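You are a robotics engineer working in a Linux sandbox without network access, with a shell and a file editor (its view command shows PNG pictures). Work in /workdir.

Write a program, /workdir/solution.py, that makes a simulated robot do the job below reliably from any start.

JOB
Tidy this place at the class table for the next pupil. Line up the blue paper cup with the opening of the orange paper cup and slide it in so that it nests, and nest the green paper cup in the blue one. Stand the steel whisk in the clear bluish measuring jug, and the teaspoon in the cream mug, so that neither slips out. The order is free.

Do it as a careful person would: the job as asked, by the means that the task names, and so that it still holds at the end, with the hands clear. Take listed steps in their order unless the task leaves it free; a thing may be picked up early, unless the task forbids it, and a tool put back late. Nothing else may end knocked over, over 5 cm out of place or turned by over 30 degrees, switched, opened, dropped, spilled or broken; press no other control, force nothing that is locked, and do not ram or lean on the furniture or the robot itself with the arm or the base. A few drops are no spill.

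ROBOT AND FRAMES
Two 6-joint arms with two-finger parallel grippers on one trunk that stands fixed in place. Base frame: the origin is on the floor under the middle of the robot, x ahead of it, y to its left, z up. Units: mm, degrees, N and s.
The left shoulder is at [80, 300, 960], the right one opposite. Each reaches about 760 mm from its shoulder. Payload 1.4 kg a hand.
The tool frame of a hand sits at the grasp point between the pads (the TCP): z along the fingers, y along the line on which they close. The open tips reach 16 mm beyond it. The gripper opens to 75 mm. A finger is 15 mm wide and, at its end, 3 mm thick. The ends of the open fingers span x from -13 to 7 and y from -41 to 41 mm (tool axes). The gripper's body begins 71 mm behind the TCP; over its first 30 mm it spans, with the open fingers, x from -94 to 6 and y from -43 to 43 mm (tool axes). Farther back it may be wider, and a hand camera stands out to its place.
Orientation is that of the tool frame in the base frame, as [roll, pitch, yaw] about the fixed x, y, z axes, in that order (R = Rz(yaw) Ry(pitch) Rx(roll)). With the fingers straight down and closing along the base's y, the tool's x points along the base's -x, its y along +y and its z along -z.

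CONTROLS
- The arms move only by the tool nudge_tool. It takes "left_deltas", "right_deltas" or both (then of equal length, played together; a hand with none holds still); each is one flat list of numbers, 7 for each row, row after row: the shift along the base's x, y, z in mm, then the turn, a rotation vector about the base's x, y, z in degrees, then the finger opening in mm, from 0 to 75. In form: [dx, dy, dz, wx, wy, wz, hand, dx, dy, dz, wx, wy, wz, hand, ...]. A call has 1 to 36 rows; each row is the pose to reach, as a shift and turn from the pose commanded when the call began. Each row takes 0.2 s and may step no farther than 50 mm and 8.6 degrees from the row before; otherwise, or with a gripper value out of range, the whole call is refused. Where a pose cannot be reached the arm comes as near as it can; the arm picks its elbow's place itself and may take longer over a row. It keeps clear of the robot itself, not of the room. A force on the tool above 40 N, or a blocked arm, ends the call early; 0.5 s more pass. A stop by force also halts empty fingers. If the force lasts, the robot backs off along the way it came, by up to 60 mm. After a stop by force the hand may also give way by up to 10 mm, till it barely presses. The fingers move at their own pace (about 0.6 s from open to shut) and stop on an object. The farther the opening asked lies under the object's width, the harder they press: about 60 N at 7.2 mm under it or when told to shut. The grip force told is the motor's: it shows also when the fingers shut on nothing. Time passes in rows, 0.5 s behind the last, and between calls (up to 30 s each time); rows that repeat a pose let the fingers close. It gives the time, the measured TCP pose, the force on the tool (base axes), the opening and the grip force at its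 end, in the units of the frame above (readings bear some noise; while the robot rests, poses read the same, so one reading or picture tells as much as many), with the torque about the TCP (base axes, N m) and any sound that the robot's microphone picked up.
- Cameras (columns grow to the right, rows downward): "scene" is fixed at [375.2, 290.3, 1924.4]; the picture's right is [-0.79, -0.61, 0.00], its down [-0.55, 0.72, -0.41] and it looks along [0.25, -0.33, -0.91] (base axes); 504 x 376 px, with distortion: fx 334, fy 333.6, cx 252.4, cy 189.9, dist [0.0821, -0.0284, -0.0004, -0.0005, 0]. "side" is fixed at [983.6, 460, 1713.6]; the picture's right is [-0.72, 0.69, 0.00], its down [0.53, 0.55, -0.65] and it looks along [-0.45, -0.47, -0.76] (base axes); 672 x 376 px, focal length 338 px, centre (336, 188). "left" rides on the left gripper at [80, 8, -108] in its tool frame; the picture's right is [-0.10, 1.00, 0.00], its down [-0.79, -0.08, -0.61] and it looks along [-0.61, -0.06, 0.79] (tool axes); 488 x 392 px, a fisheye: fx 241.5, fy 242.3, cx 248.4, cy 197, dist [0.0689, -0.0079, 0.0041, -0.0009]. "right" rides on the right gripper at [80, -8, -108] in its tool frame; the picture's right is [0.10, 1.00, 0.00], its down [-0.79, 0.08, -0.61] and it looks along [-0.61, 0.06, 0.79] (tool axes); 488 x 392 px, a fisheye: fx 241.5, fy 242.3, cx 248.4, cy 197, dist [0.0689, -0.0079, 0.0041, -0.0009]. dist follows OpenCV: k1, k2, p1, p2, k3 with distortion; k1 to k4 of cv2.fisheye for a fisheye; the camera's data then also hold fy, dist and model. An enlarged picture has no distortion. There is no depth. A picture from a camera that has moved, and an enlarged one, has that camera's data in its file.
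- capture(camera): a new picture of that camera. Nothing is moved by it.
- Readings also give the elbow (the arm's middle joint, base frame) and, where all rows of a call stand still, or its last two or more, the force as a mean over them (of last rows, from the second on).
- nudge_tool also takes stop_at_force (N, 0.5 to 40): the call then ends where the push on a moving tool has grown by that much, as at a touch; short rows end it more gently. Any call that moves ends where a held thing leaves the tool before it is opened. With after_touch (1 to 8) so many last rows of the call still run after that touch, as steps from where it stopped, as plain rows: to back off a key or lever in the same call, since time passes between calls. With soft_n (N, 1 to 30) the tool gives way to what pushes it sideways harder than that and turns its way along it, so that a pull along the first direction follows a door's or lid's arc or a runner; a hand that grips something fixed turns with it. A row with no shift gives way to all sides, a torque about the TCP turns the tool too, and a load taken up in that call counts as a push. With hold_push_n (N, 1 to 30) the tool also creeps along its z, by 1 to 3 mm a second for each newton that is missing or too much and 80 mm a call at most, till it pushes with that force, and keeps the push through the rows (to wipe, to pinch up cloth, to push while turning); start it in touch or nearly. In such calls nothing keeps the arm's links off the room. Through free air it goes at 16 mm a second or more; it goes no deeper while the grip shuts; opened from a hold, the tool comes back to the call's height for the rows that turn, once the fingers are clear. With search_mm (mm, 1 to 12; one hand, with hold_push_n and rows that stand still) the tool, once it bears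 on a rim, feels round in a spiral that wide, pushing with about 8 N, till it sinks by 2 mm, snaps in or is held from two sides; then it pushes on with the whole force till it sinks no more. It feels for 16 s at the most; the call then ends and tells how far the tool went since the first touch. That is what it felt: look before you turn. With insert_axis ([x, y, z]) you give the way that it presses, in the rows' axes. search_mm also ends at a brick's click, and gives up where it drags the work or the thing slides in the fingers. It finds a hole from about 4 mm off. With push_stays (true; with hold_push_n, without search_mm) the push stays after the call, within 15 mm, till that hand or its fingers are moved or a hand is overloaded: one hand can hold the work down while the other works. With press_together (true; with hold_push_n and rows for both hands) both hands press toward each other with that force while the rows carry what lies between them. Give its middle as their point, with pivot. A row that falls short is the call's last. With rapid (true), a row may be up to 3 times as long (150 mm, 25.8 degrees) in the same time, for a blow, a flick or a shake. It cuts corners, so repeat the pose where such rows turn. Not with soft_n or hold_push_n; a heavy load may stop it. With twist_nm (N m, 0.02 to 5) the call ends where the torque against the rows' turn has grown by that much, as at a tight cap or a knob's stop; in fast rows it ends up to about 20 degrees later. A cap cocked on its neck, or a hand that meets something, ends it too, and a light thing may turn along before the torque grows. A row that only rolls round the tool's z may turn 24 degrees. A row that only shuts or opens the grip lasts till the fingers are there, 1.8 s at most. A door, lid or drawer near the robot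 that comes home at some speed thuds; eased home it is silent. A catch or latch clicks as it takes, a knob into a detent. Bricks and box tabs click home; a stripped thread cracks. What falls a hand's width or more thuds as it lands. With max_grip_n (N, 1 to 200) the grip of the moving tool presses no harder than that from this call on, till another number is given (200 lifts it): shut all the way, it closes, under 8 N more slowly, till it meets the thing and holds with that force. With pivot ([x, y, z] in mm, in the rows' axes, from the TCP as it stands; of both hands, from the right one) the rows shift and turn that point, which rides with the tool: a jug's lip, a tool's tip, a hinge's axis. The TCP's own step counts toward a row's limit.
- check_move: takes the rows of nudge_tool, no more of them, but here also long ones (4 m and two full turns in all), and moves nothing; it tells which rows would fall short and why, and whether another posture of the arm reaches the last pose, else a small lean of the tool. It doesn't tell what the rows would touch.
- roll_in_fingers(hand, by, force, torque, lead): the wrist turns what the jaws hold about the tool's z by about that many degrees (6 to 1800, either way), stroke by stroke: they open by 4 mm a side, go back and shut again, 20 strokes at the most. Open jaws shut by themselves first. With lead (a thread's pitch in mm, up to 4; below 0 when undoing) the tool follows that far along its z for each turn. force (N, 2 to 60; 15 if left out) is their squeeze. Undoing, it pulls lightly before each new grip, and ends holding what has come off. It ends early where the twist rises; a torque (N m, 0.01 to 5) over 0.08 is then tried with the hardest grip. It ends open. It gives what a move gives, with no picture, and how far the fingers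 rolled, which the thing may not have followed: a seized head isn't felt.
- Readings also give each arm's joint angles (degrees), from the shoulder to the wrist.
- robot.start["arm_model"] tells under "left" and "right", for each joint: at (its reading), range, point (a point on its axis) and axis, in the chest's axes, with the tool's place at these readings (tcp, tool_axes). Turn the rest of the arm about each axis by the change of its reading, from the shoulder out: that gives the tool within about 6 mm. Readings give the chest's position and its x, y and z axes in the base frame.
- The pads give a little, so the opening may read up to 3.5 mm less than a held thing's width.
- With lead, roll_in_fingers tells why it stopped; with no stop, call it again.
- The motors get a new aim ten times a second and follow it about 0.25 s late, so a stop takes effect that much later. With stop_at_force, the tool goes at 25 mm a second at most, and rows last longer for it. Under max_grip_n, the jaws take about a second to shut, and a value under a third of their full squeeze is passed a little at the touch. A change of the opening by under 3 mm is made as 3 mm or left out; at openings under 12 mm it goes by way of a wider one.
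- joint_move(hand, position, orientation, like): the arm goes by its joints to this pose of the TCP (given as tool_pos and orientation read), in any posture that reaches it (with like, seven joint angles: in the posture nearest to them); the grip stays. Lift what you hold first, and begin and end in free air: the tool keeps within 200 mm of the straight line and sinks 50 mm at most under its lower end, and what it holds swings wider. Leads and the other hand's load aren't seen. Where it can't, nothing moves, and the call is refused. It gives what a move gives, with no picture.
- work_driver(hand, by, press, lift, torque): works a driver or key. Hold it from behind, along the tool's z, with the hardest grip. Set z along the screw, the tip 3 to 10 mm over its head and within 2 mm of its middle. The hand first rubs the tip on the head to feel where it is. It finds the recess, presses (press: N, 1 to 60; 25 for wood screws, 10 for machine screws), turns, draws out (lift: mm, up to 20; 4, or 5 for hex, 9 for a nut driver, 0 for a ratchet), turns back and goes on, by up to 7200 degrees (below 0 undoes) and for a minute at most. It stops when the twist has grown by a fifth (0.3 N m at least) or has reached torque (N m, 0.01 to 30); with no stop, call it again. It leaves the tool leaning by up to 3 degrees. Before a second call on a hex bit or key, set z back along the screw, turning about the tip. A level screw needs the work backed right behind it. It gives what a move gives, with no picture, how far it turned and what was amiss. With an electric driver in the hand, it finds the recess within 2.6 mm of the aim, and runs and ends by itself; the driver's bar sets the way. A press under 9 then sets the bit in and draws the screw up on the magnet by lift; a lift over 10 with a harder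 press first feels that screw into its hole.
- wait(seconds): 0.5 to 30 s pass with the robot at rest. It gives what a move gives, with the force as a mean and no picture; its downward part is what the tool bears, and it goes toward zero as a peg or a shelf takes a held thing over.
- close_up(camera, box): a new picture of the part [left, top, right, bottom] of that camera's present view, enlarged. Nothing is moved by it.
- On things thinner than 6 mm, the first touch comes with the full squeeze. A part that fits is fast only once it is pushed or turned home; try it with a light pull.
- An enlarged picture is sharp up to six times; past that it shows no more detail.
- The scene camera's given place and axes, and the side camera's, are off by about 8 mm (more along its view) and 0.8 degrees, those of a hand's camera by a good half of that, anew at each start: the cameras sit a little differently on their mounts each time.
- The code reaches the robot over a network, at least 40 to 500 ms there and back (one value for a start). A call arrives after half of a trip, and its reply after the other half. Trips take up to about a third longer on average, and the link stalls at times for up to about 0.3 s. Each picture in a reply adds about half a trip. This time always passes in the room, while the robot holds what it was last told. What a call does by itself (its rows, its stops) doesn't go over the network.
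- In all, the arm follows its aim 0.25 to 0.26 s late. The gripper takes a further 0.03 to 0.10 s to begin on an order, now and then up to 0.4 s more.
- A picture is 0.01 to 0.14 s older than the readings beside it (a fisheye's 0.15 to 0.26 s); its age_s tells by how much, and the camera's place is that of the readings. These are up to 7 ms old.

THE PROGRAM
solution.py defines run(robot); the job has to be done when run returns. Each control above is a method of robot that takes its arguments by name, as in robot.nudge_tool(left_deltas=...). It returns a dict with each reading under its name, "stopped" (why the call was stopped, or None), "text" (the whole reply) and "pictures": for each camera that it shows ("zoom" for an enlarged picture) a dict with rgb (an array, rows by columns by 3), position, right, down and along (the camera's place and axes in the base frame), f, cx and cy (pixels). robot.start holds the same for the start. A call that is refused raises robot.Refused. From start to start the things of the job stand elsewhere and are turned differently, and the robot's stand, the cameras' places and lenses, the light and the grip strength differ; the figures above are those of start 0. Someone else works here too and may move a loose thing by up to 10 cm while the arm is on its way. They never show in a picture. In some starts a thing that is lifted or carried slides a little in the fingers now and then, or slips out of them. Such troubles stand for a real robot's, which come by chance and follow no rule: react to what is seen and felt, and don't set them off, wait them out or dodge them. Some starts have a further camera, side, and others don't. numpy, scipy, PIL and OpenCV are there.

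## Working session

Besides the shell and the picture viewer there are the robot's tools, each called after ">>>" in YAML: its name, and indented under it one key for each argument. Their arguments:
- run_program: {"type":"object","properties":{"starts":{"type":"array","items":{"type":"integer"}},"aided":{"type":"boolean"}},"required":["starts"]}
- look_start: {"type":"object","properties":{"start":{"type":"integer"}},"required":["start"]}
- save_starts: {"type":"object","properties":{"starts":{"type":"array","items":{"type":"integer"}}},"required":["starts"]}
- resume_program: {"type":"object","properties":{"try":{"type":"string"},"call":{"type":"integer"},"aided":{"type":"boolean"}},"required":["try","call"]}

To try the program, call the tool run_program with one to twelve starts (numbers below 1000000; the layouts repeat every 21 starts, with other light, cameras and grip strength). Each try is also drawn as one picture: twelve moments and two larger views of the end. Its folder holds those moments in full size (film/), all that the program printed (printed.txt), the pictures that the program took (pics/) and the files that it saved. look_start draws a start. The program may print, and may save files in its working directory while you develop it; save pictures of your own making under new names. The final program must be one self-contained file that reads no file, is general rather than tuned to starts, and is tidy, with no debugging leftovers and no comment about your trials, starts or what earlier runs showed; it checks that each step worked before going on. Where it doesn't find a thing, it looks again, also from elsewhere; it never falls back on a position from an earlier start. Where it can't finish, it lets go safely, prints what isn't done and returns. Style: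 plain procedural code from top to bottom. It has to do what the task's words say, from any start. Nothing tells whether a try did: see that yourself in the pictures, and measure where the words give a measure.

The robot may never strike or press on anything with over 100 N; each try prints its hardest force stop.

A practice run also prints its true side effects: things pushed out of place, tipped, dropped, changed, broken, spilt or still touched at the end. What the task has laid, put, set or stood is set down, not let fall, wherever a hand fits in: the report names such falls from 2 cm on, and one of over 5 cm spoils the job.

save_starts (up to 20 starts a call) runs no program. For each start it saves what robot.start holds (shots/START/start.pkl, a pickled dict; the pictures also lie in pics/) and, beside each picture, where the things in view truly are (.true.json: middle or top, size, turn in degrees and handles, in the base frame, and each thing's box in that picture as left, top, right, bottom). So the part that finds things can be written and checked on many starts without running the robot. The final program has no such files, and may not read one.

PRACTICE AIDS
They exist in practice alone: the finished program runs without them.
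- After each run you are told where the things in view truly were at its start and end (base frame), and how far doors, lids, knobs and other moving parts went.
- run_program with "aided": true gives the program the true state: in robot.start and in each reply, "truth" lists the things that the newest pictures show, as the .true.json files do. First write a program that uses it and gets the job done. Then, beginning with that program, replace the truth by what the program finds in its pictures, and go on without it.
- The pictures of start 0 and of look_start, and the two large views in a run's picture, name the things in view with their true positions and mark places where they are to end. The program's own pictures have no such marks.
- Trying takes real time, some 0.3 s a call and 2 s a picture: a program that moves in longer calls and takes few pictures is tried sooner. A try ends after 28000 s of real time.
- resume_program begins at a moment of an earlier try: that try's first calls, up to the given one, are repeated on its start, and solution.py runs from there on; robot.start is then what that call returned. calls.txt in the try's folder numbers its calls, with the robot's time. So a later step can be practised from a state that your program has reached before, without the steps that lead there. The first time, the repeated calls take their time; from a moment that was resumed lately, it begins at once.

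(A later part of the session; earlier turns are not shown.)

```bash
cd /workdir && cat src/50_plan.py src/90_run.py
```

```text
# ---------------------------------------------------------------- planning

# The hand behind the fingers as balls (x, y, z, radius) in tool axes: body, barrel, camera stalk.
HAND_BALLS = np.array(
    [[x, y, -86, 20] for x in (-78, -44, -10) for y in (-30, 0, 30)]
    + [[-44, 0, z, 38] for z in (-120, -145, -170, -195)]
    + [[x, 0, -124, 13] for x in range(0, 80, 15)] + [[85, 0, -122, 28]], float)
# One finger as balls (x, distance beyond the pad, z, radius); its back edge slopes at 45 degrees.
FINGER_BALLS = np.array(
    [[x, r, z, r] for z, r in ((14, 2), (8, 2.5), (0, 3.5), (-9, 4.5), (-20, 6), (-34, 9), (-54, 13))
     for x in np.linspace(7 - r, z - 22 + r, 6)])
TRUNK_FRONT = 150.0
# A grip across a lying thing: where along it, how far the fingertips stay above the table, and how wide they open.
ACROSS = {"whisk": (215.0, 6.5, 44.0), "teaspoon": (90.0, 4.0, 26.0), "cup": (16.0, 16.0, 75.0)}
RIM_OPENING = 40.0
# A cup in a flatter pinch than this swings in the fingers till the pinch is this steep.
FLATTEST_PINCH = 27.0
# How far off the vessel's middle a utensil's head is set, and how it then leans: a little short of the rim.
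SLANT = {"whisk": (20, 26), "teaspoon": (13, 24)}


def compose(a, b):
    return a[0] + a[1] @ b[0], a[1] @ b[1]


def inverse(pose):
    return -pose[1].T @ pose[0], pose[1].T


def pose_of(thing):
    return thing.position, thing.axes


def raised(pose, shift):
    return pose[0] + shift, pose[1]


def obstacles(s, *left_out):
    """The known things, with posts that stand for their handles."""
    found = [thing for thing in s.things.values() if not any(thing is other for other in left_out)]
    for thing in [thing for thing in found if thing.kind in HANDLE]:
        radius = (HANDLE[thing.kind] - thing.profile[-1, 1]) / 2
        position = thing.position + heading(thing.handle) * (HANDLE[thing.kind] - radius)
        found.append(make_post(position, radius, thing.length - 6))
    return found + s.clutter


def gaps(thing, balls):
    """How far the balls are from the thing; vessels are hollow."""
    local = (balls[:, :3] - thing.position) @ thing.axes
    height = local[:, 2]
    aside = np.hypot(local[:, 0], local[:, 1]) - radius_at(thing, height)
    if thing.kind in RIMS:
        aside = np.abs(aside + 2) - 2
    beyond = np.maximum(-height, height - thing.length)
    return np.hypot(np.maximum(aside, 0), np.maximum(beyond, 0)) - balls[:, 3]


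def thing_balls(thing):
    if thing.kind in RIMS:
        heights = np.repeat(np.linspace(0, thing.length, 5), 10)
        return np.c_[ring(radius_at(thing, heights), heights, np.arange(50) * np.pi / 5), np.zeros(50)]
    heights = np.linspace(radius_at(thing, 20), thing.length - 3, 24)
    return np.c_[np.zeros((24, 2)), heights, radius_at(thing, heights)]


def placed(balls, pose):
    return np.c_[balls[:, :3] @ pose[1].T + pose[0], balls[:, 3]]


def robot_balls(arm, q, opening):
    """The arm from the elbow on, and apart from it the fingers."""
    (_, elbow, wrist, centre, position), axes = chain(arm, q)
    links = np.c_[np.linspace(elbow, wrist, 6), np.full(6, 50)]
    wrist_motor = np.r_[centre - axes @ heading(arm.side * q[5]) * 60, 42]
    finger = FINGER_BALLS + [0, opening / 2, 0, 0]
    return (np.vstack([links, wrist_motor, placed(HAND_BALLS, (position, axes))]),
            placed(np.vstack([finger, finger * [1, -1, 1, 1]]), (position, axes)))


def least_gap(things, balls, table=True):
    over = (balls[:, 2] - balls[:, 3]).min() - TABLE if table else np.inf
    return min([over] + [gaps(thing, balls).min() for thing in things])


def clearance(arm, q, things):
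    """The least gap of the arm and its load from the table and the things, and of the load from the trunk."""
    balls = np.vstack(robot_balls(arm, q, arm.grip))
    if not arm.held:
        return least_gap(things, balls)
    load = placed(thing_balls(arm.held.thing), compose(pose_at(arm, q), arm.held.pose))
    return min(least_gap(things, np.vstack([balls, load])), (load[:, 0] - load[:, 3]).min() - TRUNK_FRONT)


def tightness(room, ample):
    """A cost for having less than ample room; it grows steeply where small errors would use the room up."""
    return max(ample - room, 0) / 5 + max(5 - room, 0) if room > 0 else np.inf


def postures_for(arm, poses):
    """The postures for these poses and a penalty for nearing joint limits, or None."""
    postures, room = [], np.inf
    for pose in poses:
        postures.append(joints_for(arm, pose))
        room = min(room, joint_room(arm, postures[-1]))
        if room < 3:
            return None, None
    return postures, tightness(room, 8)


def rim_grasps(cup):
    """Pinches of the rim at the cup's side, as (cost, opening, poses: to look, near, to grasp)."""
    for azimuth, pitch, side in product(range(0, 360, 10), (12, 16, 20, 25, 30, 38, 46, 55), (-1, 1)):
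        lean, slope = turn(heading(azimuth) * -6 * side), np.radians(pitch)
        axes = lean @ aim(azimuth, pitch)
        depth = max(21 * np.sin(2 * slope), 13)
        ahead = depth / np.tan(2 * slope)
        corner = UP * cup.length + heading(azimuth + 90 * side) * 36 + lean @ (heading(azimuth) * ahead - UP * depth)
        grasp = corner - axes @ [7, 0, 16], axes
        poses = [raised(grasp, UP * 55 - heading(azimuth) * 45), raised(grasp, UP * 28), grasp]
        yield abs(pitch - 38) / 12, RIM_OPENING, [compose(pose_of(cup), pose) for pose in poses]


def cross_grasps(thing):
    """Grips across a lying thing with the fingertips just over the table, given like those of rim_grasps."""
    (height, tip_gap, opening), toward = ACROSS[thing.kind], azimuth_of(thing.axes[:, 2])
    target, lean = along(thing, height), 5 if thing.kind == "teaspoon" else 10
    for tilt, roll, flip in product(range(-40, 41, 8), (0, -lean, lean), (0, 180)):
        axes = turn(heading(toward) * roll) @ aim(toward, 90 + tilt, flip)
        tips = np.array([[x, y * opening / 2, 16] for x in (-6, 6) for y in (-1.1, 1.1)]) @ axes.T
        grasp = target - axes[:, 2] * (target[2] + tips[:, 2].min() - TABLE - tip_gap) / axes[2, 2], axes
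        yield abs(tilt) / 24 + bool(roll), opening, [raised(grasp, -axes[:, 2] * back) for back in (75, 28, 0)]


def grasp_plan(arm, thing, opening, poses, others):
    """The postures to look, come near, grasp and lift, with a cost for tight spots; or None."""
    postures, strain = postures_for(arm, poses + [raised(poses[-1], UP * 28)])
    if not postures:
        return None
    body, fingers = (np.vstack(balls) for balls in zip(*[robot_balls(arm, q, opening) for q in postures]))
    gap = min(least_gap(others + [thing], body), least_gap(others, fingers, table=thing.kind == "cup"))
    plan = SimpleNamespace(cost=strain + tightness(gap, 15), arm=arm, opening=opening, poses=poses, postures=postures)
    return plan if gap > 0 else None


def moved_plan(plan, there, change, others):
    """The same grasp for the thing after this change of its pose has brought it there; or None."""
    return grasp_plan(plan.arm, there, plan.opening, [compose(change, pose) for pose in plan.poses], others)


def grasps(s, thing, others, by_rim):
    """The plans of all grasps of a thing that an arm can make, best first."""
    found = []
    for (cost, opening, poses), arm in product(rim_grasps(thing) if by_rim else cross_grasps(thing), s.arms.values()):
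        plan = grasp_plan(arm, thing, opening, poses, others)
        if plan:
            plan.cost += cost
            found.append(plan)
    return sorted(found, key=lambda plan: plan.cost)


def leaning(toward, lean):
    return turn(heading(toward + 90) * lean)


def cup_entries(arm, vessel):
    """Ways of a cup into another, as (cost, its poses from above to where it is let go); leaning back adds reach."""
    back = azimuth_of(arm.base - vessel.position)
    for lean, extra in product((0, 4, 9, 15), (0, 6, 12, 18)):
        above = along(vessel, vessel.length + 18) + UP * (lean + extra) / 2
        inside = along(vessel, FLOOR["cup"]) + UP * (11 + 1.6 * lean) - heading(back) * lean / 3
        axes = [leaning(back, lean + extra * share) for share in (1, 0.7, 0.2, 0)]
        yield lean / 3 + extra / 6, list(zip(np.linspace(above, inside, 4), axes))


def utensil_entries(thing, vessel):
    """Ways of a utensil into a vessel, head first, given like those of cup_entries."""
    (aside, rest), care = SLANT[thing.kind], 0.1 if thing.kind == "whisk" else 0.02
    slants = [(rest * share, aside * share) for share in (1, 2 / 3, 1 / 3)]
    slants += [(rest * 2 / 3, 0), (rest / 3, -aside / 2), (0, -aside)]
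    above, floor = along(vessel, vessel.length + 18), along(vessel, FLOOR[vessel.kind])
    for (lean, back), toward, height in product(slants, range(0, 360, 45), (4, 13)):
        places = np.linspace(above, floor + UP * height - heading(toward) * back, 4)
        yield (rest - lean) * care + (height - 4) / 12, [(place, leaning(toward, lean)) for place in places]


def placing(s, arm, held, vessel, near=None):
    """The best way of this arm to bring a held thing into a vessel, as (cost, postures), or None."""
    thing, best, limit = held.thing, None, np.inf
    everything, outside = obstacles(s, thing), obstacles(s, thing, *stack(s, vessel))
    ways = cup_entries(arm, vessel) if thing.kind == "cup" else utensil_entries(thing, vessel)
    for (cost, way), spin in product(sorted(ways, key=first_of), range(0, 360, 10)):
        if cost >= limit:
            break
        poses = [(place, axes @ turn(UP * spin)) for place, axes in way]
        postures, strain = postures_for(arm, [compose(pose, inverse(held.pose)) for pose in poses])
        if postures and cost + strain < limit:
            body, fingers = (np.vstack(balls) for balls in zip(*[robot_balls(arm, q, 24) for q in postures]))
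            load = np.vstack([placed(thing_balls(thing), pose) for pose in poses])
            gap = min(least_gap(everything, body), least_gap(outside, np.vstack([fingers, load]), table=False) + 5,
                      np.inf if thing.kind == "cup" else least_gap([vessel], fingers) * 1.5)
            cost += strain + tightness(gap, 15) + abs(postures[-1][4] - 90) / 100
            cost += 0 if near is None else np.abs(postures[0] - near).max() / 60
            if cost < limit:
                limit, best = cost, (cost, postures)
    return best


def stack(s, thing):
    """The things that are nested with this one, from the outermost to the innermost."""
    while thing.inside:
        thing = thing.inside
    group = []
    while thing:
        group.append(thing)
        thing = next((other for other in s.things.values() if other.inside is thing), None)
    return group


def holding(thing, tool):
    return SimpleNamespace(thing=thing, pose=compose(inverse(tool), pose_of(thing)))


def choose_grasp(s, thing, vessel, lies_as, known, limit=9.0):
    """The grasp that serves best to bring a thing that lies as given into a vessel, or None."""
    best = None
    for plan in grasps(s, lies_as, obstacles(s, thing), by_rim=thing.kind == "cup"):
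        if plan.cost >= limit:
            break
        position, axes = plan.poses[-1]
        swing = max(FLATTEST_PINCH + 90 - angle_between(axes[:, 2], lies_as.axes[:, 2]), 0) * (thing.kind == "cup")
        held = SimpleNamespace(thing=thing, pose=holding(lies_as, (position, axes @ turn([0, swing, 0]))).pose)
        key = (plan.arm.hand, *np.round(held.pose[1][:, 2] * 12))
        if key not in known:
            known[key] = (placing(s, plan.arm, held, vessel) or [np.inf])[0]
        if plan.cost + known[key] < limit:
            best = plan
            limit = best.cost = plan.cost + known[key]
    return best


def resting_places(s, thing):
    """The thing as it could be put down on a free spot near the robot, as (effort, thing), easiest first."""
    others, middle, found = obstacles(s, thing), middle_of(thing), []
    for ahead, y, spin in product((30, 90, 150), range(-300, 301, 60), range(0, 360, 30)):
        x = s.table.front + ahead
        there = make_thing("cup", [x, y, TABLE], turn(UP * spin)) if stands(thing) else lying(thing.kind, x, y, spin)
        balls = placed(thing_balls(there), pose_of(there))
        if least_gap(others, balls, table=False) > 25 and balls[:, 0].min() > s.table.front - 30:
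            effort = np.hypot(x - middle[0], y - middle[1]) + np.linalg.norm(turn_of(there.axes @ thing.axes.T))
            found.append((effort / 300, there))
    return sorted(found, key=first_of)


def choose_shift(s, thing, vessel, known, limit):
    """A grasp, and a plan to put the thing down elsewhere, after which it can be grasped better; or None."""
    others, best = obstacles(s, thing), None
    firsts = grasps(s, thing, others, by_rim=stands(thing))
    for effort, there in resting_places(s, thing):
        least = min([1.0, *known.values()])
        change, legs = compose(pose_of(there), inverse(pose_of(thing))), []
        for first in firsts:
            if legs and first.cost >= min(legs)[0] or effort + first.cost + least >= limit:
                break
            second = moved_plan(first, there, change, others)
            if second:
                legs.append((first.cost + second.cost, len(legs), first, second))
        if legs:
            cost, _, first, second = min(legs)
            after = choose_grasp(s, thing, vessel, there, known, min(limit - effort - cost, 9))
            if after:
                best, limit = (first, second), effort + cost + after.cost - 0.3
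    return best


def passable(arm, a, b, things, margin):
    """Whether the way between two postures is clear; the margin may shrink toward a tight end."""
    ends = [(pose_at(arm, q)[0], clearance(arm, q, things) - 2) for q in (a, b)]
    for q in np.linspace(a, b, 2 + int(np.abs(b - a).max() / 1.5))[1:-1]:
        position = pose_at(arm, q)[0]
        near_ends = min(gap + 0.2 * np.linalg.norm(position - end) for end, gap in ends)
        if clearance(arm, q, things) < min(margin, near_ends):
            return False
    return True


def lifted(arm, q, things, margin):
    """Postures above and behind this one to which the way is clear."""
    position, axes = pose_at(arm, q)
    out = unit((position - arm.base) * [1, 1, 0])
    found = [q]
    for rise, back in product((40, 90, 150, 220, 300), (0, 60, 140)):
        place = position + UP * rise - out * back
        tipped = (joints_for(arm, (place, turn(cross(out, UP) * tip) @ axes)) for tip in range(0, 80, 6))
        higher = next((other for other in tipped if joint_room(arm, other) > 5), None)
        if higher is not None and clearance(arm, higher, things) > margin and passable(arm, q, higher, things, margin):
            found.append(higher)
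    return found


def route(arm, start, goal, things):
    """Postures that lead from start to goal past the things, or None."""
    for margin in (35, 18, 6):
        if passable(arm, start, goal, things, margin):
            return [goal]
        pairs = product(lifted(arm, start, things, margin), lifted(arm, goal, things, margin))
        for a, b in sorted(pairs, key=lambda pair: np.linalg.norm(np.diff([start, *pair, goal], axis=0), axis=1).sum()):
            if passable(arm, a, b, things, margin):
                return [a] * (a is not start) + [b] * (b is not goal) + [goal]
    return None


# ---------------------------------------------------------------- the job

TRIES = 12


def prepare(s):
    """Calibrate the cameras and the arms against each other; tells whether it worked."""
    for arm in s.arms.values():
        raise_hand(s, arm)
    s.tiles = photograph_table(s)
    map_table(s)
    calibrated = all(calibrate(s, arm) or calibrate(s, arm) for arm in s.arms.values())
    map_table(s)
    keep(s, 'state2.pkl') #DBG
    return calibrated


def open_steps(s):
    return [(name, target) for name, target in STEPS if s.things[name].inside is not s.things[target]]


def work(s):
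    """Survey the table and try the next step, until all are seen to be done or their tries are used up."""
    tries, put_off = dict.fromkeys(STEPS, TRIES), dict.fromkeys(STEPS, 0)
    while True:
        survey(s)
        steps = open_steps(s)
        ready = [step for step in steps if tries[step] > 0 and step[1] not in dict(steps)]
        if not ready:
            return
        step = min(ready, key=put_off.get)
        thing, vessel = (s.things[name] for name in step)
        tries[step] -= 1
        for lost in s.things.values():
            if not lost.seen and not lost.inside:
                look_elsewhere(s, lost)
        if not thing.inside and not (thing.seen and vessel.seen and attempt(s, thing, vessel)):
            tries[step] -= 3
            put_off[step] += 1
        log('ROUND', step, tries[step], 'c', len(CALLS) - 1) #DBG


def run(robot):
    s = begin(robot)
    if prepare(s):
        work(s)
    else:
        print("The hand cameras could not be matched to the table, so nothing was touched.")
    undone = [step for step in STEPS if step in open_steps(s) or not s.things[step[0]].seen]
    for name, target in undone:
        print(f"Not done: the {name} is not seen in the {target}.")
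    if not undone:
        print("Done: the cups are nested, the teaspoon stands in the mug and the whisk in the jug.")
```

```bash
cd /workdir && cat src/10_geom.py src/20_arm.py
```

```text
"""Nest three paper cups, stand a whisk in a jug and a teaspoon in a mug.

The program first calibrates the arms against the overhead camera by matching hand
camera pictures to a map of the table. It then finds each thing by its shape, plans
reachable and collision-free moves, looks again just before each grasp and release,
and checks the result of every step. Lengths are in mm and angles in degrees.
"""
from itertools import product
from types import SimpleNamespace

import cv2
import numpy as np
from scipy.optimize import least_squares
from scipy.spatial.transform import Rotation

UP = np.array([0.0, 0.0, 1.0])
HANDS = ("left", "right")
SIDE = {"left": 1, "right": -1}

# What goes into what, in the order of work; the light, tall stack of cups is finished last.
STEPS = (("blue cup", "orange cup"), ("teaspoon", "mug"), ("whisk", "jug"), ("green cup", "blue cup"))
# The order of search: the green cup, whose colour is the least telling, comes after the other vessels.
NAMES = ("blue cup", "orange cup", "jug", "mug", "green cup", "whisk", "teaspoon")

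# The table top and the part of it that is searched (x from, x to, y from, y to).
TABLE = 851.0
AREA = (230, 960, -640, 640)


# ---------------------------------------------------------------- geometry

def first_of(items):
    return items[0]


def unit(v):
    return np.asarray(v, float) / max(np.linalg.norm(v), 1e-9)


def cross(a, b):
    return np.array([a[1] * b[2] - a[2] * b[1], a[2] * b[0] - a[0] * b[2], a[0] * b[1] - a[1] * b[0]])


def turn(vector):
    """Rotation matrix of a rotation vector."""
    return cv2.Rodrigues(np.radians(np.asarray(vector, float)))[0]


def turn_of(matrix):
    """Rotation vector of a rotation matrix."""
    return np.degrees(cv2.Rodrigues(matrix)[0].ravel())


def heading(azimuth):
    return np.array([np.cos(np.radians(azimuth)), np.sin(np.radians(azimuth)), 0.0])


def azimuth_of(v):
    return np.degrees(np.arctan2(v[1], v[0]))


def angle_between(a, b):
    return np.degrees(np.arccos(np.clip(unit(a) @ unit(b), -1, 1)))


def aim(azimuth, pitch, roll=0.0):
    """Tool axes with the fingers toward the azimuth, pitched down from level."""
    y = heading(azimuth + 90)
    z = turn(y * pitch) @ heading(azimuth)
    return np.column_stack([cross(y, z), y, z]) @ turn([0, 0, roll])


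def blend(a, b, share):
    """The pose that lies the given share of the way from pose a to pose b."""
    return a[0] + (b[0] - a[0]) * share, turn(turn_of(b[1] @ a[1].T) * share) @ a[1]


def blur(image, sigma):
    return cv2.GaussianBlur(image, (0, 0), sigma)


def disc(radius):
    return cv2.getStructuringElement(cv2.MORPH_ELLIPSE, (2 * radius + 1, 2 * radius + 1))


# ---------------------------------------------------------------- cameras

def picture_of(reply):
    return with_axes(next(iter(reply["pictures"].values())))


def with_axes(picture):
    u, _, vt = np.linalg.svd(np.column_stack([picture["right"], picture["down"], picture["along"]]))
    return dict(picture, position=np.asarray(picture["position"], float), axes=u @ vt)


def shifted(camera, error):
    """The camera turned by error[:3] and moved by error[3:]."""
    return dict(camera, axes=turn(error[:3]) @ camera["axes"], position=camera["position"] + error[3:])


def project(camera, points):
    """Pixels of points of the base frame."""
    local = (np.asarray(points, float) - camera["position"]) @ camera["axes"]
    x, y, z = local[..., 0], local[..., 1], local[..., 2]
    if camera.get("model") == "fisheye":
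        r = np.maximum(np.hypot(x, y), 1e-9)
        angle = np.minimum(np.arctan2(r, z), 1.6)
        gain = angle * fisheye_gain(camera, angle) / r
        x, y = x * gain, y * gain
    else:
        x, y = x / np.maximum(z, 1), y / np.maximum(z, 1)
        if camera.get("model") == "radial":
            x, y = distort(camera, x, y)
    return np.stack([camera["cx"] + camera["f"] * x, camera["cy"] + camera.get("fy", camera["f"]) * y], -1)


def fisheye_gain(camera, angle):
    k, a2 = camera["dist"], angle * angle
    return 1 + a2 * (k[0] + a2 * (k[1] + a2 * (k[2] + a2 * k[3])))


def distort(camera, x, y):
    k1, k2, p1, p2, k3 = camera["dist"]
    r2 = np.minimum(x * x + y * y, 2)
    gain = 1 + r2 * (k1 + r2 * (k2 + r2 * k3))
    return (x * gain + 2 * p1 * x * y + p2 * (r2 + 2 * x * x),
            y * gain + 2 * p2 * x * y + p1 * (r2 + 2 * y * y))


def sight_lines(camera, pixels):
    """Directions (base frame) through pixels of a fisheye or an undistorted picture."""
    x = (pixels[..., 0] - camera["cx"]) / camera["f"]
    y = (pixels[..., 1] - camera["cy"]) / camera.get("fy", camera["f"])
    z = np.ones_like(x)
    if camera.get("model") == "fisheye":
        r = angle = np.maximum(np.hypot(x, y), 1e-9)
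        for _ in range(6):
            angle = r / fisheye_gain(camera, angle)
        z = r / np.tan(angle)
    lines = np.stack([x, y, z], -1)
    return lines / np.linalg.norm(lines, axis=-1, keepdims=True) @ camera["axes"].T


def on_level(origin, lines, height):
    """Where sight lines meet the level plane at this height."""
    return origin + lines * ((height - origin[2]) / np.minimum(lines[..., 2:], -0.01))


def pixel_grid(camera):
    rows, columns = camera["rgb"].shape[:2]
    return np.stack(np.meshgrid(np.arange(columns), np.arange(rows)), -1).astype(float)


def level_grid(box, height, step=1.0):
    """Points of a level plane; rows run along x and columns along y."""
    x, y = np.meshgrid(np.arange(box[0], box[1], step), np.arange(box[2], box[3], step), indexing="ij")
    return np.stack([x, y, np.full_like(x, height)], -1)


def sample(camera, points, image):
    """Values of an image of this camera at a 2-d array of points, and which are in view."""
    pixels = project(camera, points).astype(np.float32)
    u, v = pixels[..., 0], pixels[..., 1]
    inside = (u >= 0) & (u <= image.shape[1] - 1) & (v >= 0) & (v <= image.shape[0] - 1)
    return cv2.remap(image, u, v, cv2.INTER_LINEAR, borderMode=cv2.BORDER_REPLICATE), inside


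def paleness(rgb):
    """Near 1 for white and grey, near 0.3 for the orange mats, whatever the brightness."""
    rgb = rgb.astype(np.float32) + 8
    return (rgb[..., 1] + rgb[..., 2]) / (2 * rgb[..., 0])


# ---------------------------------------------------------------- arm model

# Link lengths, the forearm's fixed bend and the TCP's place beside and beyond the wrist.
HIP, UPPER_ARM, FOREARM, WRIST, BEND = 20.0, 264.0, 252.3, 74.0, 13.77
TCP_ASIDE, TCP_BEYOND = 44.0, 166.3
JOINTS = [0, 1, 3, 4, 5, 6]
# A straighter elbow than this does not settle, and its friction then reads as a blow on the tool.
LEAST_BEND = 14.0
# How far each joint gives under gravity, in degrees per metre of lever.
SAG = np.array([0.0, 2.2, 2.0, 3.9, 10.6, 0.0])
# How far each joint trails its command through friction, in degrees.
FRICTION = np.array([0.22, 0.72, 0.48, 0.48, 0.37, 0.3])
# Expected size of an arm's errors: joint offsets, base turn and shift, camera turn and shift.
ARM_SPREAD = np.array([0.5, 0.8, 1.0, 4, 1.5, 2.5] + [0.4, 1.0, 0.3, 15, 5, 5] + [0.45] * 3 + [5] * 3)


def describe_arm(start, hand):
    model = start["arm_model"][hand]
    base = np.array(model["point"][0]) * [1, 1, 0] + start["chest position"]
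    camera = with_axes(start["pictures"][hand])
    position, axes = read_pose(start, hand)
    limits = np.array(model["range"], float)[JOINTS]
    limits[2, 0] = BEND + LEAST_BEND
    return SimpleNamespace(
        hand=hand, side=SIDE[hand], base=base, limits=limits, error=np.zeros(18), drift=np.zeros(3),
        lens=((camera["position"] - position) @ axes, axes.T @ camera["axes"]),
        command=(position, axes), astray=False, grip=75.0, tips=None, held=None)


def read_pose(reading, hand):
    axes = Rotation.from_euler("xyz", reading[hand + "_orientation"], degrees=True).as_matrix()
    return np.array(reading[hand + "_tool_pos"], float), axes


def ideal_chain(arm, q):
    """Shoulder, elbow, wrist, wrist crossing and TCP, and the tool's axes, of a faultless arm."""
    out = heading(-arm.side * q[0])
    angles = np.radians([q[1], q[1] + q[2] - BEND, q[1] + q[2] + q[3], q[1] + q[2] + q[3] + 90])
    upper, fore, link, x0 = np.outer(np.sin(angles), out) + np.outer(np.cos(angles), UP)
    swing, roll = np.radians([arm.side * (q[4] - 90), -arm.side * q[5]])
    z = link * np.cos(swing) + cross(UP, out) * np.sin(swing)
    x = x0 * np.cos(roll) + cross(z, x0) * np.sin(roll)
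    links = [arm.base + HIP * out, UPPER_ARM * upper, FOREARM * fore, WRIST * link, TCP_ASIDE * x + TCP_BEYOND * z]
    return np.cumsum(links, 0), np.column_stack([x, cross(z, x), z])


def ideal_joints(arm, position, axes):
    """Joint angles of a faultless arm for a pose; out of reach shows as a straight elbow."""
    x, z = axes[:, 0], axes[:, 2]
    centre = position - TCP_ASIDE * x - TCP_BEYOND * z - arm.base
    azimuth = azimuth_of(centre)
    out = heading(azimuth)
    link = np.arctan2(z @ out, z[2]) % (2 * np.pi)
    swing = np.arcsin(np.clip(z @ cross(UP, out), -1, 1))
    ahead, rise = centre @ out - HIP - WRIST * np.sin(link), centre[2] - WRIST * np.cos(link)
    cosine = (ahead ** 2 + rise ** 2 - UPPER_ARM ** 2 - FOREARM ** 2) / (2 * UPPER_ARM * FOREARM)
    elbow = np.arccos(np.clip(cosine, -1, 1))
    shoulder = np.arctan2(ahead, rise) - np.arctan2(FOREARM * np.sin(elbow), UPPER_ARM + FOREARM * np.cos(elbow))
    x0 = out * np.cos(link) - UP * np.sin(link)
    roll = np.arctan2(x @ cross(z, x0), x @ x0)
    shoulder, elbow, link, swing, roll = np.degrees([shoulder, elbow, link, swing, roll])
    return np.array([-arm.side * azimuth, shoulder, elbow + BEND, link - shoulder - elbow - BEND,
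                     90 + arm.side * swing, -arm.side * roll])


def joint_slip(arm, q):
    """True joint angles less those that the motors read."""
    (shoulder, elbow, wrist, centre, _), axes = ideal_chain(arm, q)
    out, load = heading(-arm.side * q[0]), axes @ [54.0, 0, 70]
    swing_axis = arm.side * cross(unit(centre - wrist), cross(UP, out))
    levers = np.array([0, (centre - shoulder) @ out, (centre - elbow) @ out, (centre + load - wrist) @ out,
                       cross(UP, load) @ swing_axis, 0]) / 1000
    return arm.error[:6] + SAG * levers


def chain(arm, q):
    """Like ideal_chain, for true joint angles on the arm's true base; the drift is the error last seen nearby."""
    points, axes = ideal_chain(arm, q)
    tilt = turn(arm.error[6:9])
    return (points - arm.base) @ tilt.T + arm.base + arm.error[9:12] + arm.drift, tilt @ axes


def pose_at(arm, q):
    points, axes = chain(arm, q)
    return points[-1], axes


def joints_for(arm, pose):
    """True joint angles for a true pose."""
    tilt = turn(arm.error[6:9])
    return ideal_joints(arm, (pose[0] - arm.base - arm.error[9:12] - arm.drift) @ tilt + arm.base, tilt.T @ pose[1])


def true_joints(arm, pose_read):
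    q = ideal_joints(arm, *pose_read)
    return q + joint_slip(arm, q)


def pose_to_command(arm, q):
    points, axes = ideal_chain(arm, q - joint_slip(arm, q - arm.error[:6]))
    return points[-1], axes


def joint_room(arm, q):
    """Degrees left to the nearest joint limit."""
    q = q - arm.error[:6]
    return min((q - arm.limits[:, 0]).min(), (arm.limits[:, 1] - q).min())


def camera_on(arm, pose, picture):
    """The picture's camera as it truly sits on a hand at this pose."""
    return dict(picture, arm=arm, position=pose[0] + pose[1] @ (arm.lens[0] + arm.error[15:18]),
                axes=pose[1] @ turn(arm.error[12:15]) @ arm.lens[1])


def true_camera(arm, picture):
    axes = picture["axes"] @ arm.lens[1].T
    q = true_joints(arm, (picture["position"] - axes @ arm.lens[0], axes))
    return camera_on(arm, pose_at(arm, q), picture)


# ---------------------------------------------------------------- moving

def joints_now(s, arm):
    return true_joints(arm, read_pose(s.reading, arm.hand))


def pose_now(s, arm):
    return pose_at(arm, joints_now(s, arm))


def send(s, arm, poses, **options):
    """Command these poses, one a row; gives the reason of a stop, if there was one."""
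    for first in range(0, len(poses), 18):
        rows, (position, axes) = poses[first:first + 18], arm.command
        flat = [float(v) for p, r in rows for v in (*(p - position), *turn_of(r @ axes.T), arm.grip)]
        try:
            s.reading = s.robot.nudge_tool(**{arm.hand + "_deltas": flat}, **options)
        except s.robot.Refused as refusal:
            log('  REFUSED', refusal) #DBG
            return f"refused: {refusal}"
        arm.command = rows[-1]
        if s.reading["stopped"] or "out of reach" in s.reading["text"]:
            arm.command, arm.astray = read_pose(s.reading, arm.hand), True
        if s.reading["stopped"]:
            return s.reading["stopped"]
    return None


def renew_command(s, arm):
    """After a move that ended early the commanded pose is only roughly known; set it anew, in free air."""
    position, angles = arm.command[0], Rotation.from_matrix(arm.command[1]).as_euler("xyz", degrees=True)
    try:
        s.reading = s.robot.joint_move(hand=arm.hand, position=position.tolist(), orientation=angles.tolist(),
                                       like=list(s.reading[arm.hand + "_joint angles"]))
        arm.astray = False
    except s.robot.Refused as refusal:
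        print(f"The {arm.hand} arm's pose could not be set anew: {refusal}")


def follow(s, arm, postures, pace=40.0, urge=1.0):
    """Go through these postures by the joints, at about pace mm a row, leading each joint by its friction."""
    fine = []
    for a, b in zip([joints_now(s, arm)] + postures, postures):
        lead = urge * FRICTION * np.tanh((b - a) / 0.25)
        lead[2] = max(lead[2], BEND + 4 - b[2] + arm.error[2])
        fine += [pose_to_command(arm, q + lead) for q in np.linspace(a, b, 2 + int(np.abs(b - a).max() / 0.4))[1:]]
    fine = [blend(arm.command, fine[0], share) for share in np.linspace(0, 1, 12)] + fine
    poses = [arm.command]
    for last, pose in zip(fine, fine[1:]):
        if (np.linalg.norm(pose[0] - poses[-1][0]) > pace
                or np.linalg.norm(turn_of(pose[1] @ poses[-1][1].T)) > min(pace / 4, 8)):
            poses.append(last)
        if np.linalg.norm(pose[0] - poses[-1][0]) > 48 or np.linalg.norm(turn_of(pose[1] @ poses[-1][1].T)) > 8.4:
            poses.append(blend(last, pose, 0.5))
    return send(s, arm, poses[1:] + [fine[-1]] * 2)


def miss(s, arm, q):
    """How far the hand is from where this posture would have it."""
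    return np.linalg.norm(pose_at(arm, q)[0] - pose_now(s, arm)[0])


def reach(s, arm, q, pace, within):
    """Go to a posture, and urge the joints on where they have stuck short of it."""
    stopped = follow(s, arm, [q], pace)
    for urge in (1.2, 1.5):
        if not stopped and miss(s, arm, q) > within:
            stopped = follow(s, arm, [q], pace, urge)
    return stopped or ("fell short" if miss(s, arm, q) > 12 else None)


def set_grip(s, arm, opening, **options):
    arm.grip = float(opening)
    send(s, arm, [arm.command] * 3, **options)
    return s.reading[arm.hand + "_grip_width"]


def relax(s, arm, sink=0.0):
    """Command the hand to where it is, so that it neither presses nor springs when it lets go."""
    position, axes = read_pose(s.reading, arm.hand)
    send(s, arm, [blend(arm.command, (position - UP * sink, axes), share) for share in (0.25, 0.5, 0.75, 1)])
```

```bash
cd /workdir && cat src/40_find.py
```

```text
# ---------------------------------------------------------------- finding things

# Each thing as (height, radius) along its own z, from the end that is lowest when it stands.
PROFILES = {
    "cup": np.array([[0, 27.8], [100.5, 41.1]]),
    "mug": np.array([[0, 39.0], [95, 39.0]]),
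    "jug": np.array([[0, 50.0], [145, 60.0]]),
    "whisk": np.array([[0, 1], [3, 9], [10, 16], [22, 23], [43, 26], [65, 24], [100, 16], [140, 7],
                       [161, 4], [162, 7.5], [169, 9.5], [274, 9.5], [275, 3], [287, 3.0]]),
    "teaspoon": np.array([[0, 1], [2, 5.5], [8, 10.5], [16, 13.3], [23, 14], [30, 13.3], [38, 10.5], [44, 5.5],
                          [47, 2], [80, 2.7], [125, 4.3], [137, 4.2], [140, 1.5]])}
# Utensils: telling stretches of the outline (from, to, points).
PARTS = {"whisk": [(1, 24, 8), (35, 150, 14), (172, 272, 16)], "teaspoon": [(1, 13, 7), (32, 45, 7), (52, 137, 16)]}
# The height of both ends of a thing that lies on the table.
LYING = {"whisk": (29.0, 9.0), "teaspoon": (12.0, 2.5), "cup": (27.6, 40.8)}
# How far the teaspoon arches out of its straight line, as (height, bulge toward its upper face).
ARCH = np.array([[0, -3], [25, -0.5], [45, 2], [52, 4], [60, 4], [80, 2], [100, -0.5], [120, -2], [140, -0.5]])
# Vessels: radii of the rim's edges, height of the inner floor, and how far the handle stands out.
RIMS = {"cup": (41.0,), "mug": (35.5, 39.0), "jug": (60.0,)}
BANDS = {"cup": (0, 20.4, 80.3), "mug": (0,), "jug": (0,)}
# The things that hide what lies behind them, and from which height on.
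OPAQUE = {"cup": 0, "mug": 0, "whisk": 162}
FLOOR = {"cup": 34.0, "mug": 10.0, "jug": 7.0}
HANDLE = {"mug": 77.0, "jug": 108.0}
# Shares of red, green and blue in the colours of these things, and in grey.
COLOURED = ("blue cup", "orange cup", "green cup", "mug")
COLOURS = np.array([[0.16, 0.35, 0.49], [0.6, 0.26, 0.14], [0.34, 0.48, 0.18], [0.4, 0.34, 0.26], [0.33, 0.32, 0.35]])


def make_thing(kind, position, axes):
    return SimpleNamespace(kind=kind, profile=PROFILES[kind], length=PROFILES[kind][-1, 0],
                           position=np.array(position, float), axes=axes, handle=0.0,
                           seen=False, inside=None, bound_for=None, misses=0, setbacks=0, doubts=0, empty=None)


def make_post(position, radius, height):
    return SimpleNamespace(kind="post", profile=np.array([[0, radius], [height, radius]]), length=height,
                           position=position, axes=np.eye(3))


def lying(kind, x, y, azimuth):
    """A thing lying on the table with its middle at x, y and its upper end toward the azimuth."""
    length, (low, high) = PROFILES[kind][-1, 0], LYING[kind]
    axes = aim(azimuth, np.degrees(np.arcsin((low - high) / length)))
    return make_thing(kind, [x, y, TABLE + (low + high) / 2] - axes[:, 2] * length / 2, axes)


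def along(thing, height):
    return thing.position + thing.axes[:, 2] * height


def middle_of(thing):
    return along(thing, thing.length / 2)


def stands(thing):
    """Whether the thing is a vessel with its opening up."""
    return thing.kind in RIMS and thing.axes[2, 2] > 0.5


def apart(a, b):
    return np.hypot(*(a - b)[:2])


def radius_at(thing, height):
    return np.interp(height, *thing.profile.T)


def ring(radius, height, angles):
    return np.stack(np.broadcast_arrays(radius * np.cos(angles), radius * np.sin(angles), height), -1)


def outline(thing, eye):
    """Points of the edges that show from the eye, their directions, and the part each belongs to."""
    eye = (eye - thing.position) @ thing.axes
    facing, away = np.arctan2(eye[1], eye[0]), max(np.hypot(eye[0], eye[1]), 1)
    curves = []
    for (low, high, count), side in product(PARTS.get(thing.kind, [(6, thing.length - 8, 14)]), (-1, 1)):
        height = np.linspace(low, high, count)
        radius = radius_at(thing, height)
        graze = (radius + np.gradient(radius, height) * (eye[2] - height)) / away
        if thing.kind == "teaspoon":
            curves.append(ring(radius, height, side * np.pi / 2))
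        elif np.abs(graze).mean() < 0.75:
            curves.append(ring(radius, height, facing + side * np.arccos(np.clip(graze, -0.9, 0.9))))
    if thing.kind == "whisk":
        curves += [ring(radius_at(thing, end), end, facing + np.linspace(-0.9, 0.9, 6)) for end in (162, 274)]
    elif thing.kind == "teaspoon":
        curves.append(ring(np.linspace(-2.5, 2.5, 6), thing.length - 0.5, np.pi / 2))
        curves = [curve - np.outer(np.interp(curve[:, 2], *ARCH.T), [1, 0, 0]) for curve in curves]
    else:
        curves += [ring(rim, thing.length, facing + quarter * np.pi / 2 + np.linspace(-0.72, 0.72, 12))
                   for rim, quarter in product(RIMS[thing.kind], range(4) if eye[2] > thing.length + 15 else [0])]
        if abs(graze[0]) < 0.6:
            curves += [ring(radius_at(thing, height), height, facing + np.linspace(-1.1, 1.1, 12))
                       for height in BANDS[thing.kind]]
    directions = np.concatenate([np.gradient(curve, axis=0) for curve in curves])
    directions /= np.linalg.norm(directions, axis=1, keepdims=True)
    parts = np.concatenate([np.full(len(curve), i) for i, curve in enumerate(curves)])
    return np.concatenate(curves) @ thing.axes.T + thing.position, directions @ thing.axes.T, parts


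def edge_field(rgb):
    """Edges as vectors of twice their direction's angle, about 1 long where an edge stands out."""
    down, right = np.gradient(blur(np.log(rgb.astype(np.float32) + 25), 0.9), axis=(0, 1))
    energy = (down * down + right * right).sum(-1)
    field = np.dstack([(down * down - right * right).sum(-1), -2 * (down * right).sum(-1)])
    return field / np.sqrt((energy + 1e-4) * (blur(energy, 4) + 2e-4))[..., None]


def doubled(steps):
    """Unit vectors of twice the angle of these steps in a picture."""
    u, v = steps[..., 0], steps[..., 1]
    return np.stack([u * u - v * v, 2 * u * v], -1) / (u * u + v * v + 1e-12)[..., None]


def edge_support(camera, field, points, directions):
    """How well the picture bears out edges at these points (a 2-d array)."""
    values, inside = sample(camera, points, field)
    steps = project(camera, points[:1] + directions) - project(camera, points[:1])
    return np.minimum((values * doubled(steps)).sum(-1), 1.5) * inside


def in_sight(thing, camera, points):
    """Which of the thing's points are hidden neither by the robot nor by another thing."""
    lines = camera["position"] - points
    distance = np.linalg.norm(lines, axis=1, keepdims=True)
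    lines, offsets = (lines / distance)[:, None], camera["robot"][:, :3] - points[:, None]
    ahead = np.clip((offsets * lines).sum(-1), 0, distance - 60)
    clear = (np.linalg.norm(offsets - ahead[..., None] * lines, axis=-1) > camera["robot"][:, 3]).all(1)
    path = points[:, None] + lines * np.minimum(np.arange(0, 300, 4), distance)[..., None]
    for other in camera["things"].values():
        if other is not thing and other.seen and other.kind in OPAQUE:
            x, y, z = np.moveaxis((path - other.position) @ other.axes, -1, 0)
            within, level = np.hypot(x, y) < radius_at(other, z), (z > OPAQUE[other.kind]) & (z < other.length)
            clear &= ~((within[:, 1:] != within[:, :-1]) & level[:, 1:]).any(1)
    return clear


def visible_outline(thing, camera):
    points, directions, parts = outline(thing, camera["position"])
    shown = in_sight(thing, camera, points) & sample(camera, points[None], camera["edges"])[1][0]
    return points[shown], directions[shown], parts[shown]


def supports(thing, cameras):
    """How well the pictures bear out each visible part of the thing's outline: about 1 if it is there."""
    found = []
    for camera in cameras:
        points, directions, parts = visible_outline(thing, camera)
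        if len(points):
            across = np.cross(directions, points - camera["position"])
            across /= np.linalg.norm(across, axis=1, keepdims=True)
            near = points + across * np.array([0, -1.5, -0.75, 0.75, 1.5])[:, None, None]
            values = edge_support(camera, camera["edges"], near, directions).max(0)
            found += [values[parts == i].mean() for i in np.unique(parts) if (parts == i).sum() >= 5]
    return np.array(found)


def likeness(thing, cameras):
    """The geometric mean of the supports of the thing's visible parts; 0 if too few are visible."""
    values = supports(thing, cameras)
    return np.exp(np.log(np.maximum(values, 0.12)).mean()) if len(values) >= 2 else 0.0


def errors(turns=(), shifts=(), drifts=(), held=False):
    """Likely errors, one a row: the turn and shift of a thing, and the drift of the hand, which a held thing shares."""
    still = np.zeros(3)
    return np.array([np.r_[v, still, still] for v in turns] + [np.r_[still, v, still] for v in shifts]
                    + [np.r_[still, v * held, v] for v in drifts])


def set_eye(camera, position):
    """Correct the place of a hand's camera, and that of the hand with it."""
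    if "arm" in camera:
        camera["arm"].drift = camera["arm"].drift + position - camera["position"]
        camera["position"] = position


def fit(thing, cameras, pivot, freedom):
    """Move the thing, and the hand if the first camera is on one, by these errors till the pictures agree.

    Gives the score that was reached: about the number of outline points that lie on edges.
    """
    chance = np.random.default_rng(0)
    mean, cover = np.zeros(len(freedom)), np.eye(len(freedom))
    position, axes, eye = thing.position, thing.axes, cameras[0]["position"]
    for sigma in (4, 3, 2.5, 2, 1.5, 1, 1, 0.6, 0.6, 0.4):
        draws = np.vstack([mean, chance.multivariate_normal(mean, cover, 100 * len(mean) + 200)])
        turns, shifts, drifts = np.split(((draws - mean) @ freedom)[:, None], 3, axis=-1)
        scores = -3 * (draws ** 2).sum(1)
        for camera in cameras:
            points, directions, _ = visible_outline(thing, camera)
            if len(points):
                levers = points - pivot - mean @ freedom[:, 3:6]
                moved = points + shifts + np.cross(np.radians(turns), levers) - drifts * ("arm" in camera)
                scores += edge_support(camera, blur(camera["edges"], sigma), moved, directions).sum(1) * max(sigma, 1)
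        best = draws[np.argsort(-scores)[:len(draws) // 16]]
        mean, cover = best.mean(0), np.cov(best.T) * 1.5 + np.eye(len(mean)) * 2e-4
        rotation, shift, drift = np.split(mean @ freedom, 3)
        thing.position, thing.axes = pivot + shift + turn(rotation) @ (position - pivot), turn(rotation) @ axes
        set_eye(cameras[0], eye + drift)
    return scores.max()


def fit_on_table(thing, cameras, spread=3.0):
    """Fit a thing that stands or lies on the table; a utensil is tried from three places along its length."""
    turns = () if stands(thing) else [UP * (spread + 1)]
    drifts = np.eye(3) * (1.8 if thing.kind in PARTS else 2.5) if "arm" in cameras[0] else ()
    start, eye, fits = pose_of(thing), cameras[0]["position"], []
    for shift in (0, -6, 6) if thing.kind in PARTS else [0]:
        thing.position, thing.axes = raised(start, start[1][:, 2] * [shift, shift, 0])
        set_eye(cameras[0], eye)
        fit(thing, cameras, middle_of(thing), errors(turns, np.eye(3)[:2] * spread, drifts))
        fits.append((likeness(thing, cameras), pose_of(thing), cameras[0]["position"]))
    _, (thing.position, thing.axes), eye = max(fits, key=first_of)
    set_eye(cameras[0], eye)


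def slipped_poses(thing, camera, pinch, y):
    """For each swing of a held thing about the pinch, the slide between the pads that the picture bears out best."""
    across = unit(cross(y, thing.axes[:, 2]))
    slides = np.array([cross(across, y) * a + across * b
                       for a, b in product(range(-26, 7, 2), range(-24, 25, 3) if thing.kind == "cup" else (-2, 0, 2))])
    start, edges, found = pose_of(thing), blur(camera["edges"], 2.5), []
    for swing in range(-36, 37, 6):
        thing.position, thing.axes = swung = compose((pinch, turn(y * swing)), raised(start, -pinch))
        points, directions, _ = visible_outline(thing, camera)
        if len(points):
            scores = edge_support(camera, edges, points + slides[:, None], directions).sum(1)
            found.append(raised(swung, slides[scores.argmax()]))
    thing.position, thing.axes = start
    return found


def fit_in_hand(thing, cameras, tool, play):
    """Fit a held thing that sits askew by about play; a slip is believed only where it shows clearly."""
    (x, y, z), pinch = tool[1].T, tool[0] + tool[1][:, 2] * 12
    freedom = errors([y * 4, x * play, z * play], [x * 2, y * play, z * play], np.eye(3) * 2, held=True)
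    eye, fits = cameras[0]["position"], []
    for start in [pose_of(thing)] + slipped_poses(thing, cameras[0], pinch, y):
        thing.position, thing.axes = start
        set_eye(cameras[0], eye)
        score, alike = fit(thing, cameras, pinch, freedom), likeness(thing, cameras)
        if not fits or score > fits[0][0] + 20 and alike > max(fits[0][1] + 0.2, 0.9):
            fits.append((score, alike, pose_of(thing), cameras[0]["position"]))
        if fits[0][1] > 1.1:
            break
    _, _, (thing.position, thing.axes), eye = max(fits, key=first_of)
    set_eye(cameras[0], eye)
    V['n'] = len(fits) #DBG


def search(s, cameras, shapes, height, count):
    """Slide shapes that lie about the origin over a top view; gives the best (score, x, y, shape's number)."""
    step, border = 1.5, 104
    rgb, covered = mosaic(cameras, level_grid(AREA, height, step / 2))
    field = edge_field(rgb) * cv2.erode(covered.astype(np.uint8), disc(4))[..., None]
    strength = np.linalg.norm(field, axis=-1) + 1e-6
    ways = doubled(ring(1, 0, np.arange(16) * np.pi / 16)).astype(np.float32)
    layers = [blur((np.maximum(field @ way / strength, 0) ** 4 - 0.19) * strength * 1.25, 1.0) for way in ways]
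    layers.append(cv2.morphologyEx((~mat_pixels(rgb)).astype(np.uint8), cv2.MORPH_OPEN, disc(2)))
    layers = [np.pad(cv2.dilate(layer, disc(1))[::2, ::2], border) for layer in layers]
    rows, columns = np.array(layers[0].shape) - 2 * border

    def mean_at(points, numbers):
        cells = np.round(points[:, :2] / step).astype(int) + border
        return sum(layers[n][r:r + rows, c:c + columns] for n, (r, c) in zip(numbers, cells)) / len(cells)

    best, which = np.zeros((rows, columns), np.float32), np.zeros((rows, columns), int)
    for number, shape in enumerate(shapes):
        points, directions, parts = outline(shape, np.array([0, 0, 3000.0]))
        chosen = (doubled(directions[:, 1::-1]) @ ways.T).argmax(1)
        logs = [np.log(np.maximum(mean_at(points[parts == p], chosen[parts == p]), 0.1)) for p in np.unique(parts)]
        total = np.exp(np.mean(logs, 0))
        if shape.kind in PARTS:
            stations = np.linspace(170, 270, 12) if shape.kind == "whisk" else np.linspace(8, 132, 12)
            total *= mean_at(np.array([along(shape, h) for h in stations]), [-1] * 12)
        which[total > best] = number
        best = np.maximum(best, total)
    best *= s.table.top[(np.arange(rows) * step).astype(int)][:, (np.arange(columns) * step).astype(int)]
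    found = []
    for _ in range(count):
        row, column = np.unravel_index(best.argmax(), best.shape)
        found.append((best[row, column], AREA[0] + row * step, AREA[2] + column * step, which[row, column]))
        cv2.circle(best, (int(column), int(row)), 20, 0, -1)
    return found


def candidates(s, cameras, kind, rise, count=6):
    """The likeliest places of a kind of thing on the table, best first, as (score, thing)."""
    if kind in PARTS:
        turns = np.arange(0, 360, 2 if kind == "whisk" else 3)
        found = search(s, cameras, [lying(kind, 0, 0, a) for a in turns], TABLE + np.mean(LYING[kind]), count)
        return [(score, lying(kind, x, y, turns[i])) for score, x, y, i in found]
    shape = make_thing(kind, np.zeros(3), np.eye(3))
    found = search(s, cameras, [shape], TABLE + rise + shape.length, count)
    return [(score, make_thing(kind, [x, y, TABLE + rise], np.eye(3))) for score, x, y, _ in found]


def nearest_colours(rgb):
    rgb = rgb + 8.0
    return np.linalg.norm((rgb / rgb.sum(-1, keepdims=True))[..., None, :] - COLOURS, axis=-1).argmin(-1)


def colour_of(s, vessel):
    return [s.things[name] is vessel for name in COLOURED].index(True)


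def wall_view(place, camera, heights):
    """The near wall of a vessel at this place, unrolled: its colours, which are in view, and how steeply it is seen."""
    eye = (camera["position"] - place.position) @ place.axes
    height, angle = np.meshgrid(heights, np.arctan2(eye[1], eye[0]) + np.linspace(-0.6, 0.6, 12))
    rgb, inside = sample(camera, ring(radius_at(place, height), height, angle) @ place.axes.T + place.position,
                         camera["rgb"])
    return rgb, inside, (eye[2] - heights[0]) / max(np.hypot(eye[0], eye[1]) - radius_at(place, heights[0]), 1)


def colour_shares(place, cameras, low, high):
    """The share of each colour on the wall of a vessel at this place, between two heights; it is hidden from above."""
    views = [wall_view(place, camera, np.linspace(low, high, 8)) for camera in cameras]
    seen = [rgb[inside & (rgb.max(-1) > 35) & (slope < 3.3)] for rgb, inside, slope in views]
    colours = nearest_colours(np.concatenate(seen))
    return np.bincount(colours, minlength=len(COLOURS)) / max(len(colours), 1)


def strip_height(s, cup, camera):
    """How much of a nested cup's colour shows above the rim of the cup under it; 0 if that is out of view."""
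    rgb, inside, slope = wall_view(cup, camera, np.arange(60, 84, 0.25))
    heights = (nearest_colours(rgb) == colour_of(s, cup))[inside.all(1)].sum(1) / 4
    return np.percentile(heights, 75) - 2.3 * slope if len(heights) else 0.0


def colour_lead(s, vessel, shares):
    """By how much its own colour leads those of the other cups and the mug."""
    return shares[colour_of(s, vessel)] - np.delete(shares[:4], colour_of(s, vessel)).max()


def pale_top(place, cameras):
    return colour_shares(place, cameras, place.length - 10, place.length - 2)[:3].sum() < 0.6


def colour_score(s, vessel, place, cameras):
    """How far the colours at this place speak for this cup or mug; earlier pictures count where these don't tell."""
    wall = colour_shares(place, cameras, 25, 72)
    if not pale_top(place, cameras) or wall[:3].max() > wall[colour_of(s, vessel)] + 0.35:
        return -np.inf
    if colour_lead(s, vessel, wall) < 0.5:
        earlier = [camera for camera in s.glimpses if pale_top(place, [camera])]
        wall = colour_shares(place, cameras + earlier, 25, 72)
    return colour_lead(s, vessel, wall)


def fallen(s, cup, cameras):
    """The likeliest pose of a cup that lies on its side, at the largest patch of its colour."""
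    step = 2
    rgb, covered = mosaic(cameras, level_grid(AREA, TABLE + np.mean(LYING["cup"]), step))
    own = (nearest_colours(rgb) == colour_of(s, cup)) * covered * (rgb.max(-1) > 35) * s.table.top[::step, ::step]
    column, row = cv2.minMaxLoc(blur(own.astype(np.float32), 12))[3]
    options = [lying("cup", AREA[0] + row * step, AREA[2] + column * step, azimuth) for azimuth in range(0, 360, 12)]
    for guess in options:
        fit_on_table(guess, cameras, 6)
    return max(options, key=lambda guess: likeness(guess, cameras))


def find_handle(thing, cameras):
    """The azimuth at which a handle hides the mat in most of the pictures; overhead ones count most."""
    radii, angles = np.linspace(thing.profile[-1, 1] + 8, HANDLE[thing.kind] - 16, 6), np.radians(np.arange(0, 360, 4))
    points, open_mat = ring(radii, thing.length - 14, angles[:, None]) + thing.position, 0
    for camera in cameras:
        mat, inside = sample(camera, points, mat_pixels(camera["rgb"]).astype(np.float32))
        open_mat += (mat * inside).sum(1) * (1 if "arm" in camera else 6)
    return 4.0 * (open_mat + np.roll(open_mat, 1) + np.roll(open_mat, -1)).argmin()


def find_clutter(s, cameras):
    """Posts that stand for the big things on the mats that are no part of the job."""
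    step, height = 2, 75
    rgb, covered = mosaic(cameras, level_grid(AREA, TABLE + 50, step))
    mats = cv2.morphologyEx(mat_pixels(rgb) * s.table.top[::step, ::step], cv2.MORPH_OPEN, disc(5))
    within = cv2.fillConvexPoly(np.zeros_like(mats), cv2.convexHull(cv2.findNonZero(mats)), 1)
    blobs = cv2.morphologyEx(within * (covered & ~mat_pixels(rgb)), cv2.MORPH_OPEN, disc(24))
    circles = map(cv2.minEnclosingCircle, cv2.findContours(blobs, cv2.RETR_EXTERNAL, cv2.CHAIN_APPROX_NONE)[0])
    posts = [make_post(np.array([AREA[0] + row * step, AREA[2] + column * step, TABLE]), radius * step + 5, height)
             for (column, row), radius in circles if radius * step < 120]
    return [post for post in posts if all(apart(post.position, middle_of(thing)) > 80 for thing in s.things.values())]
```

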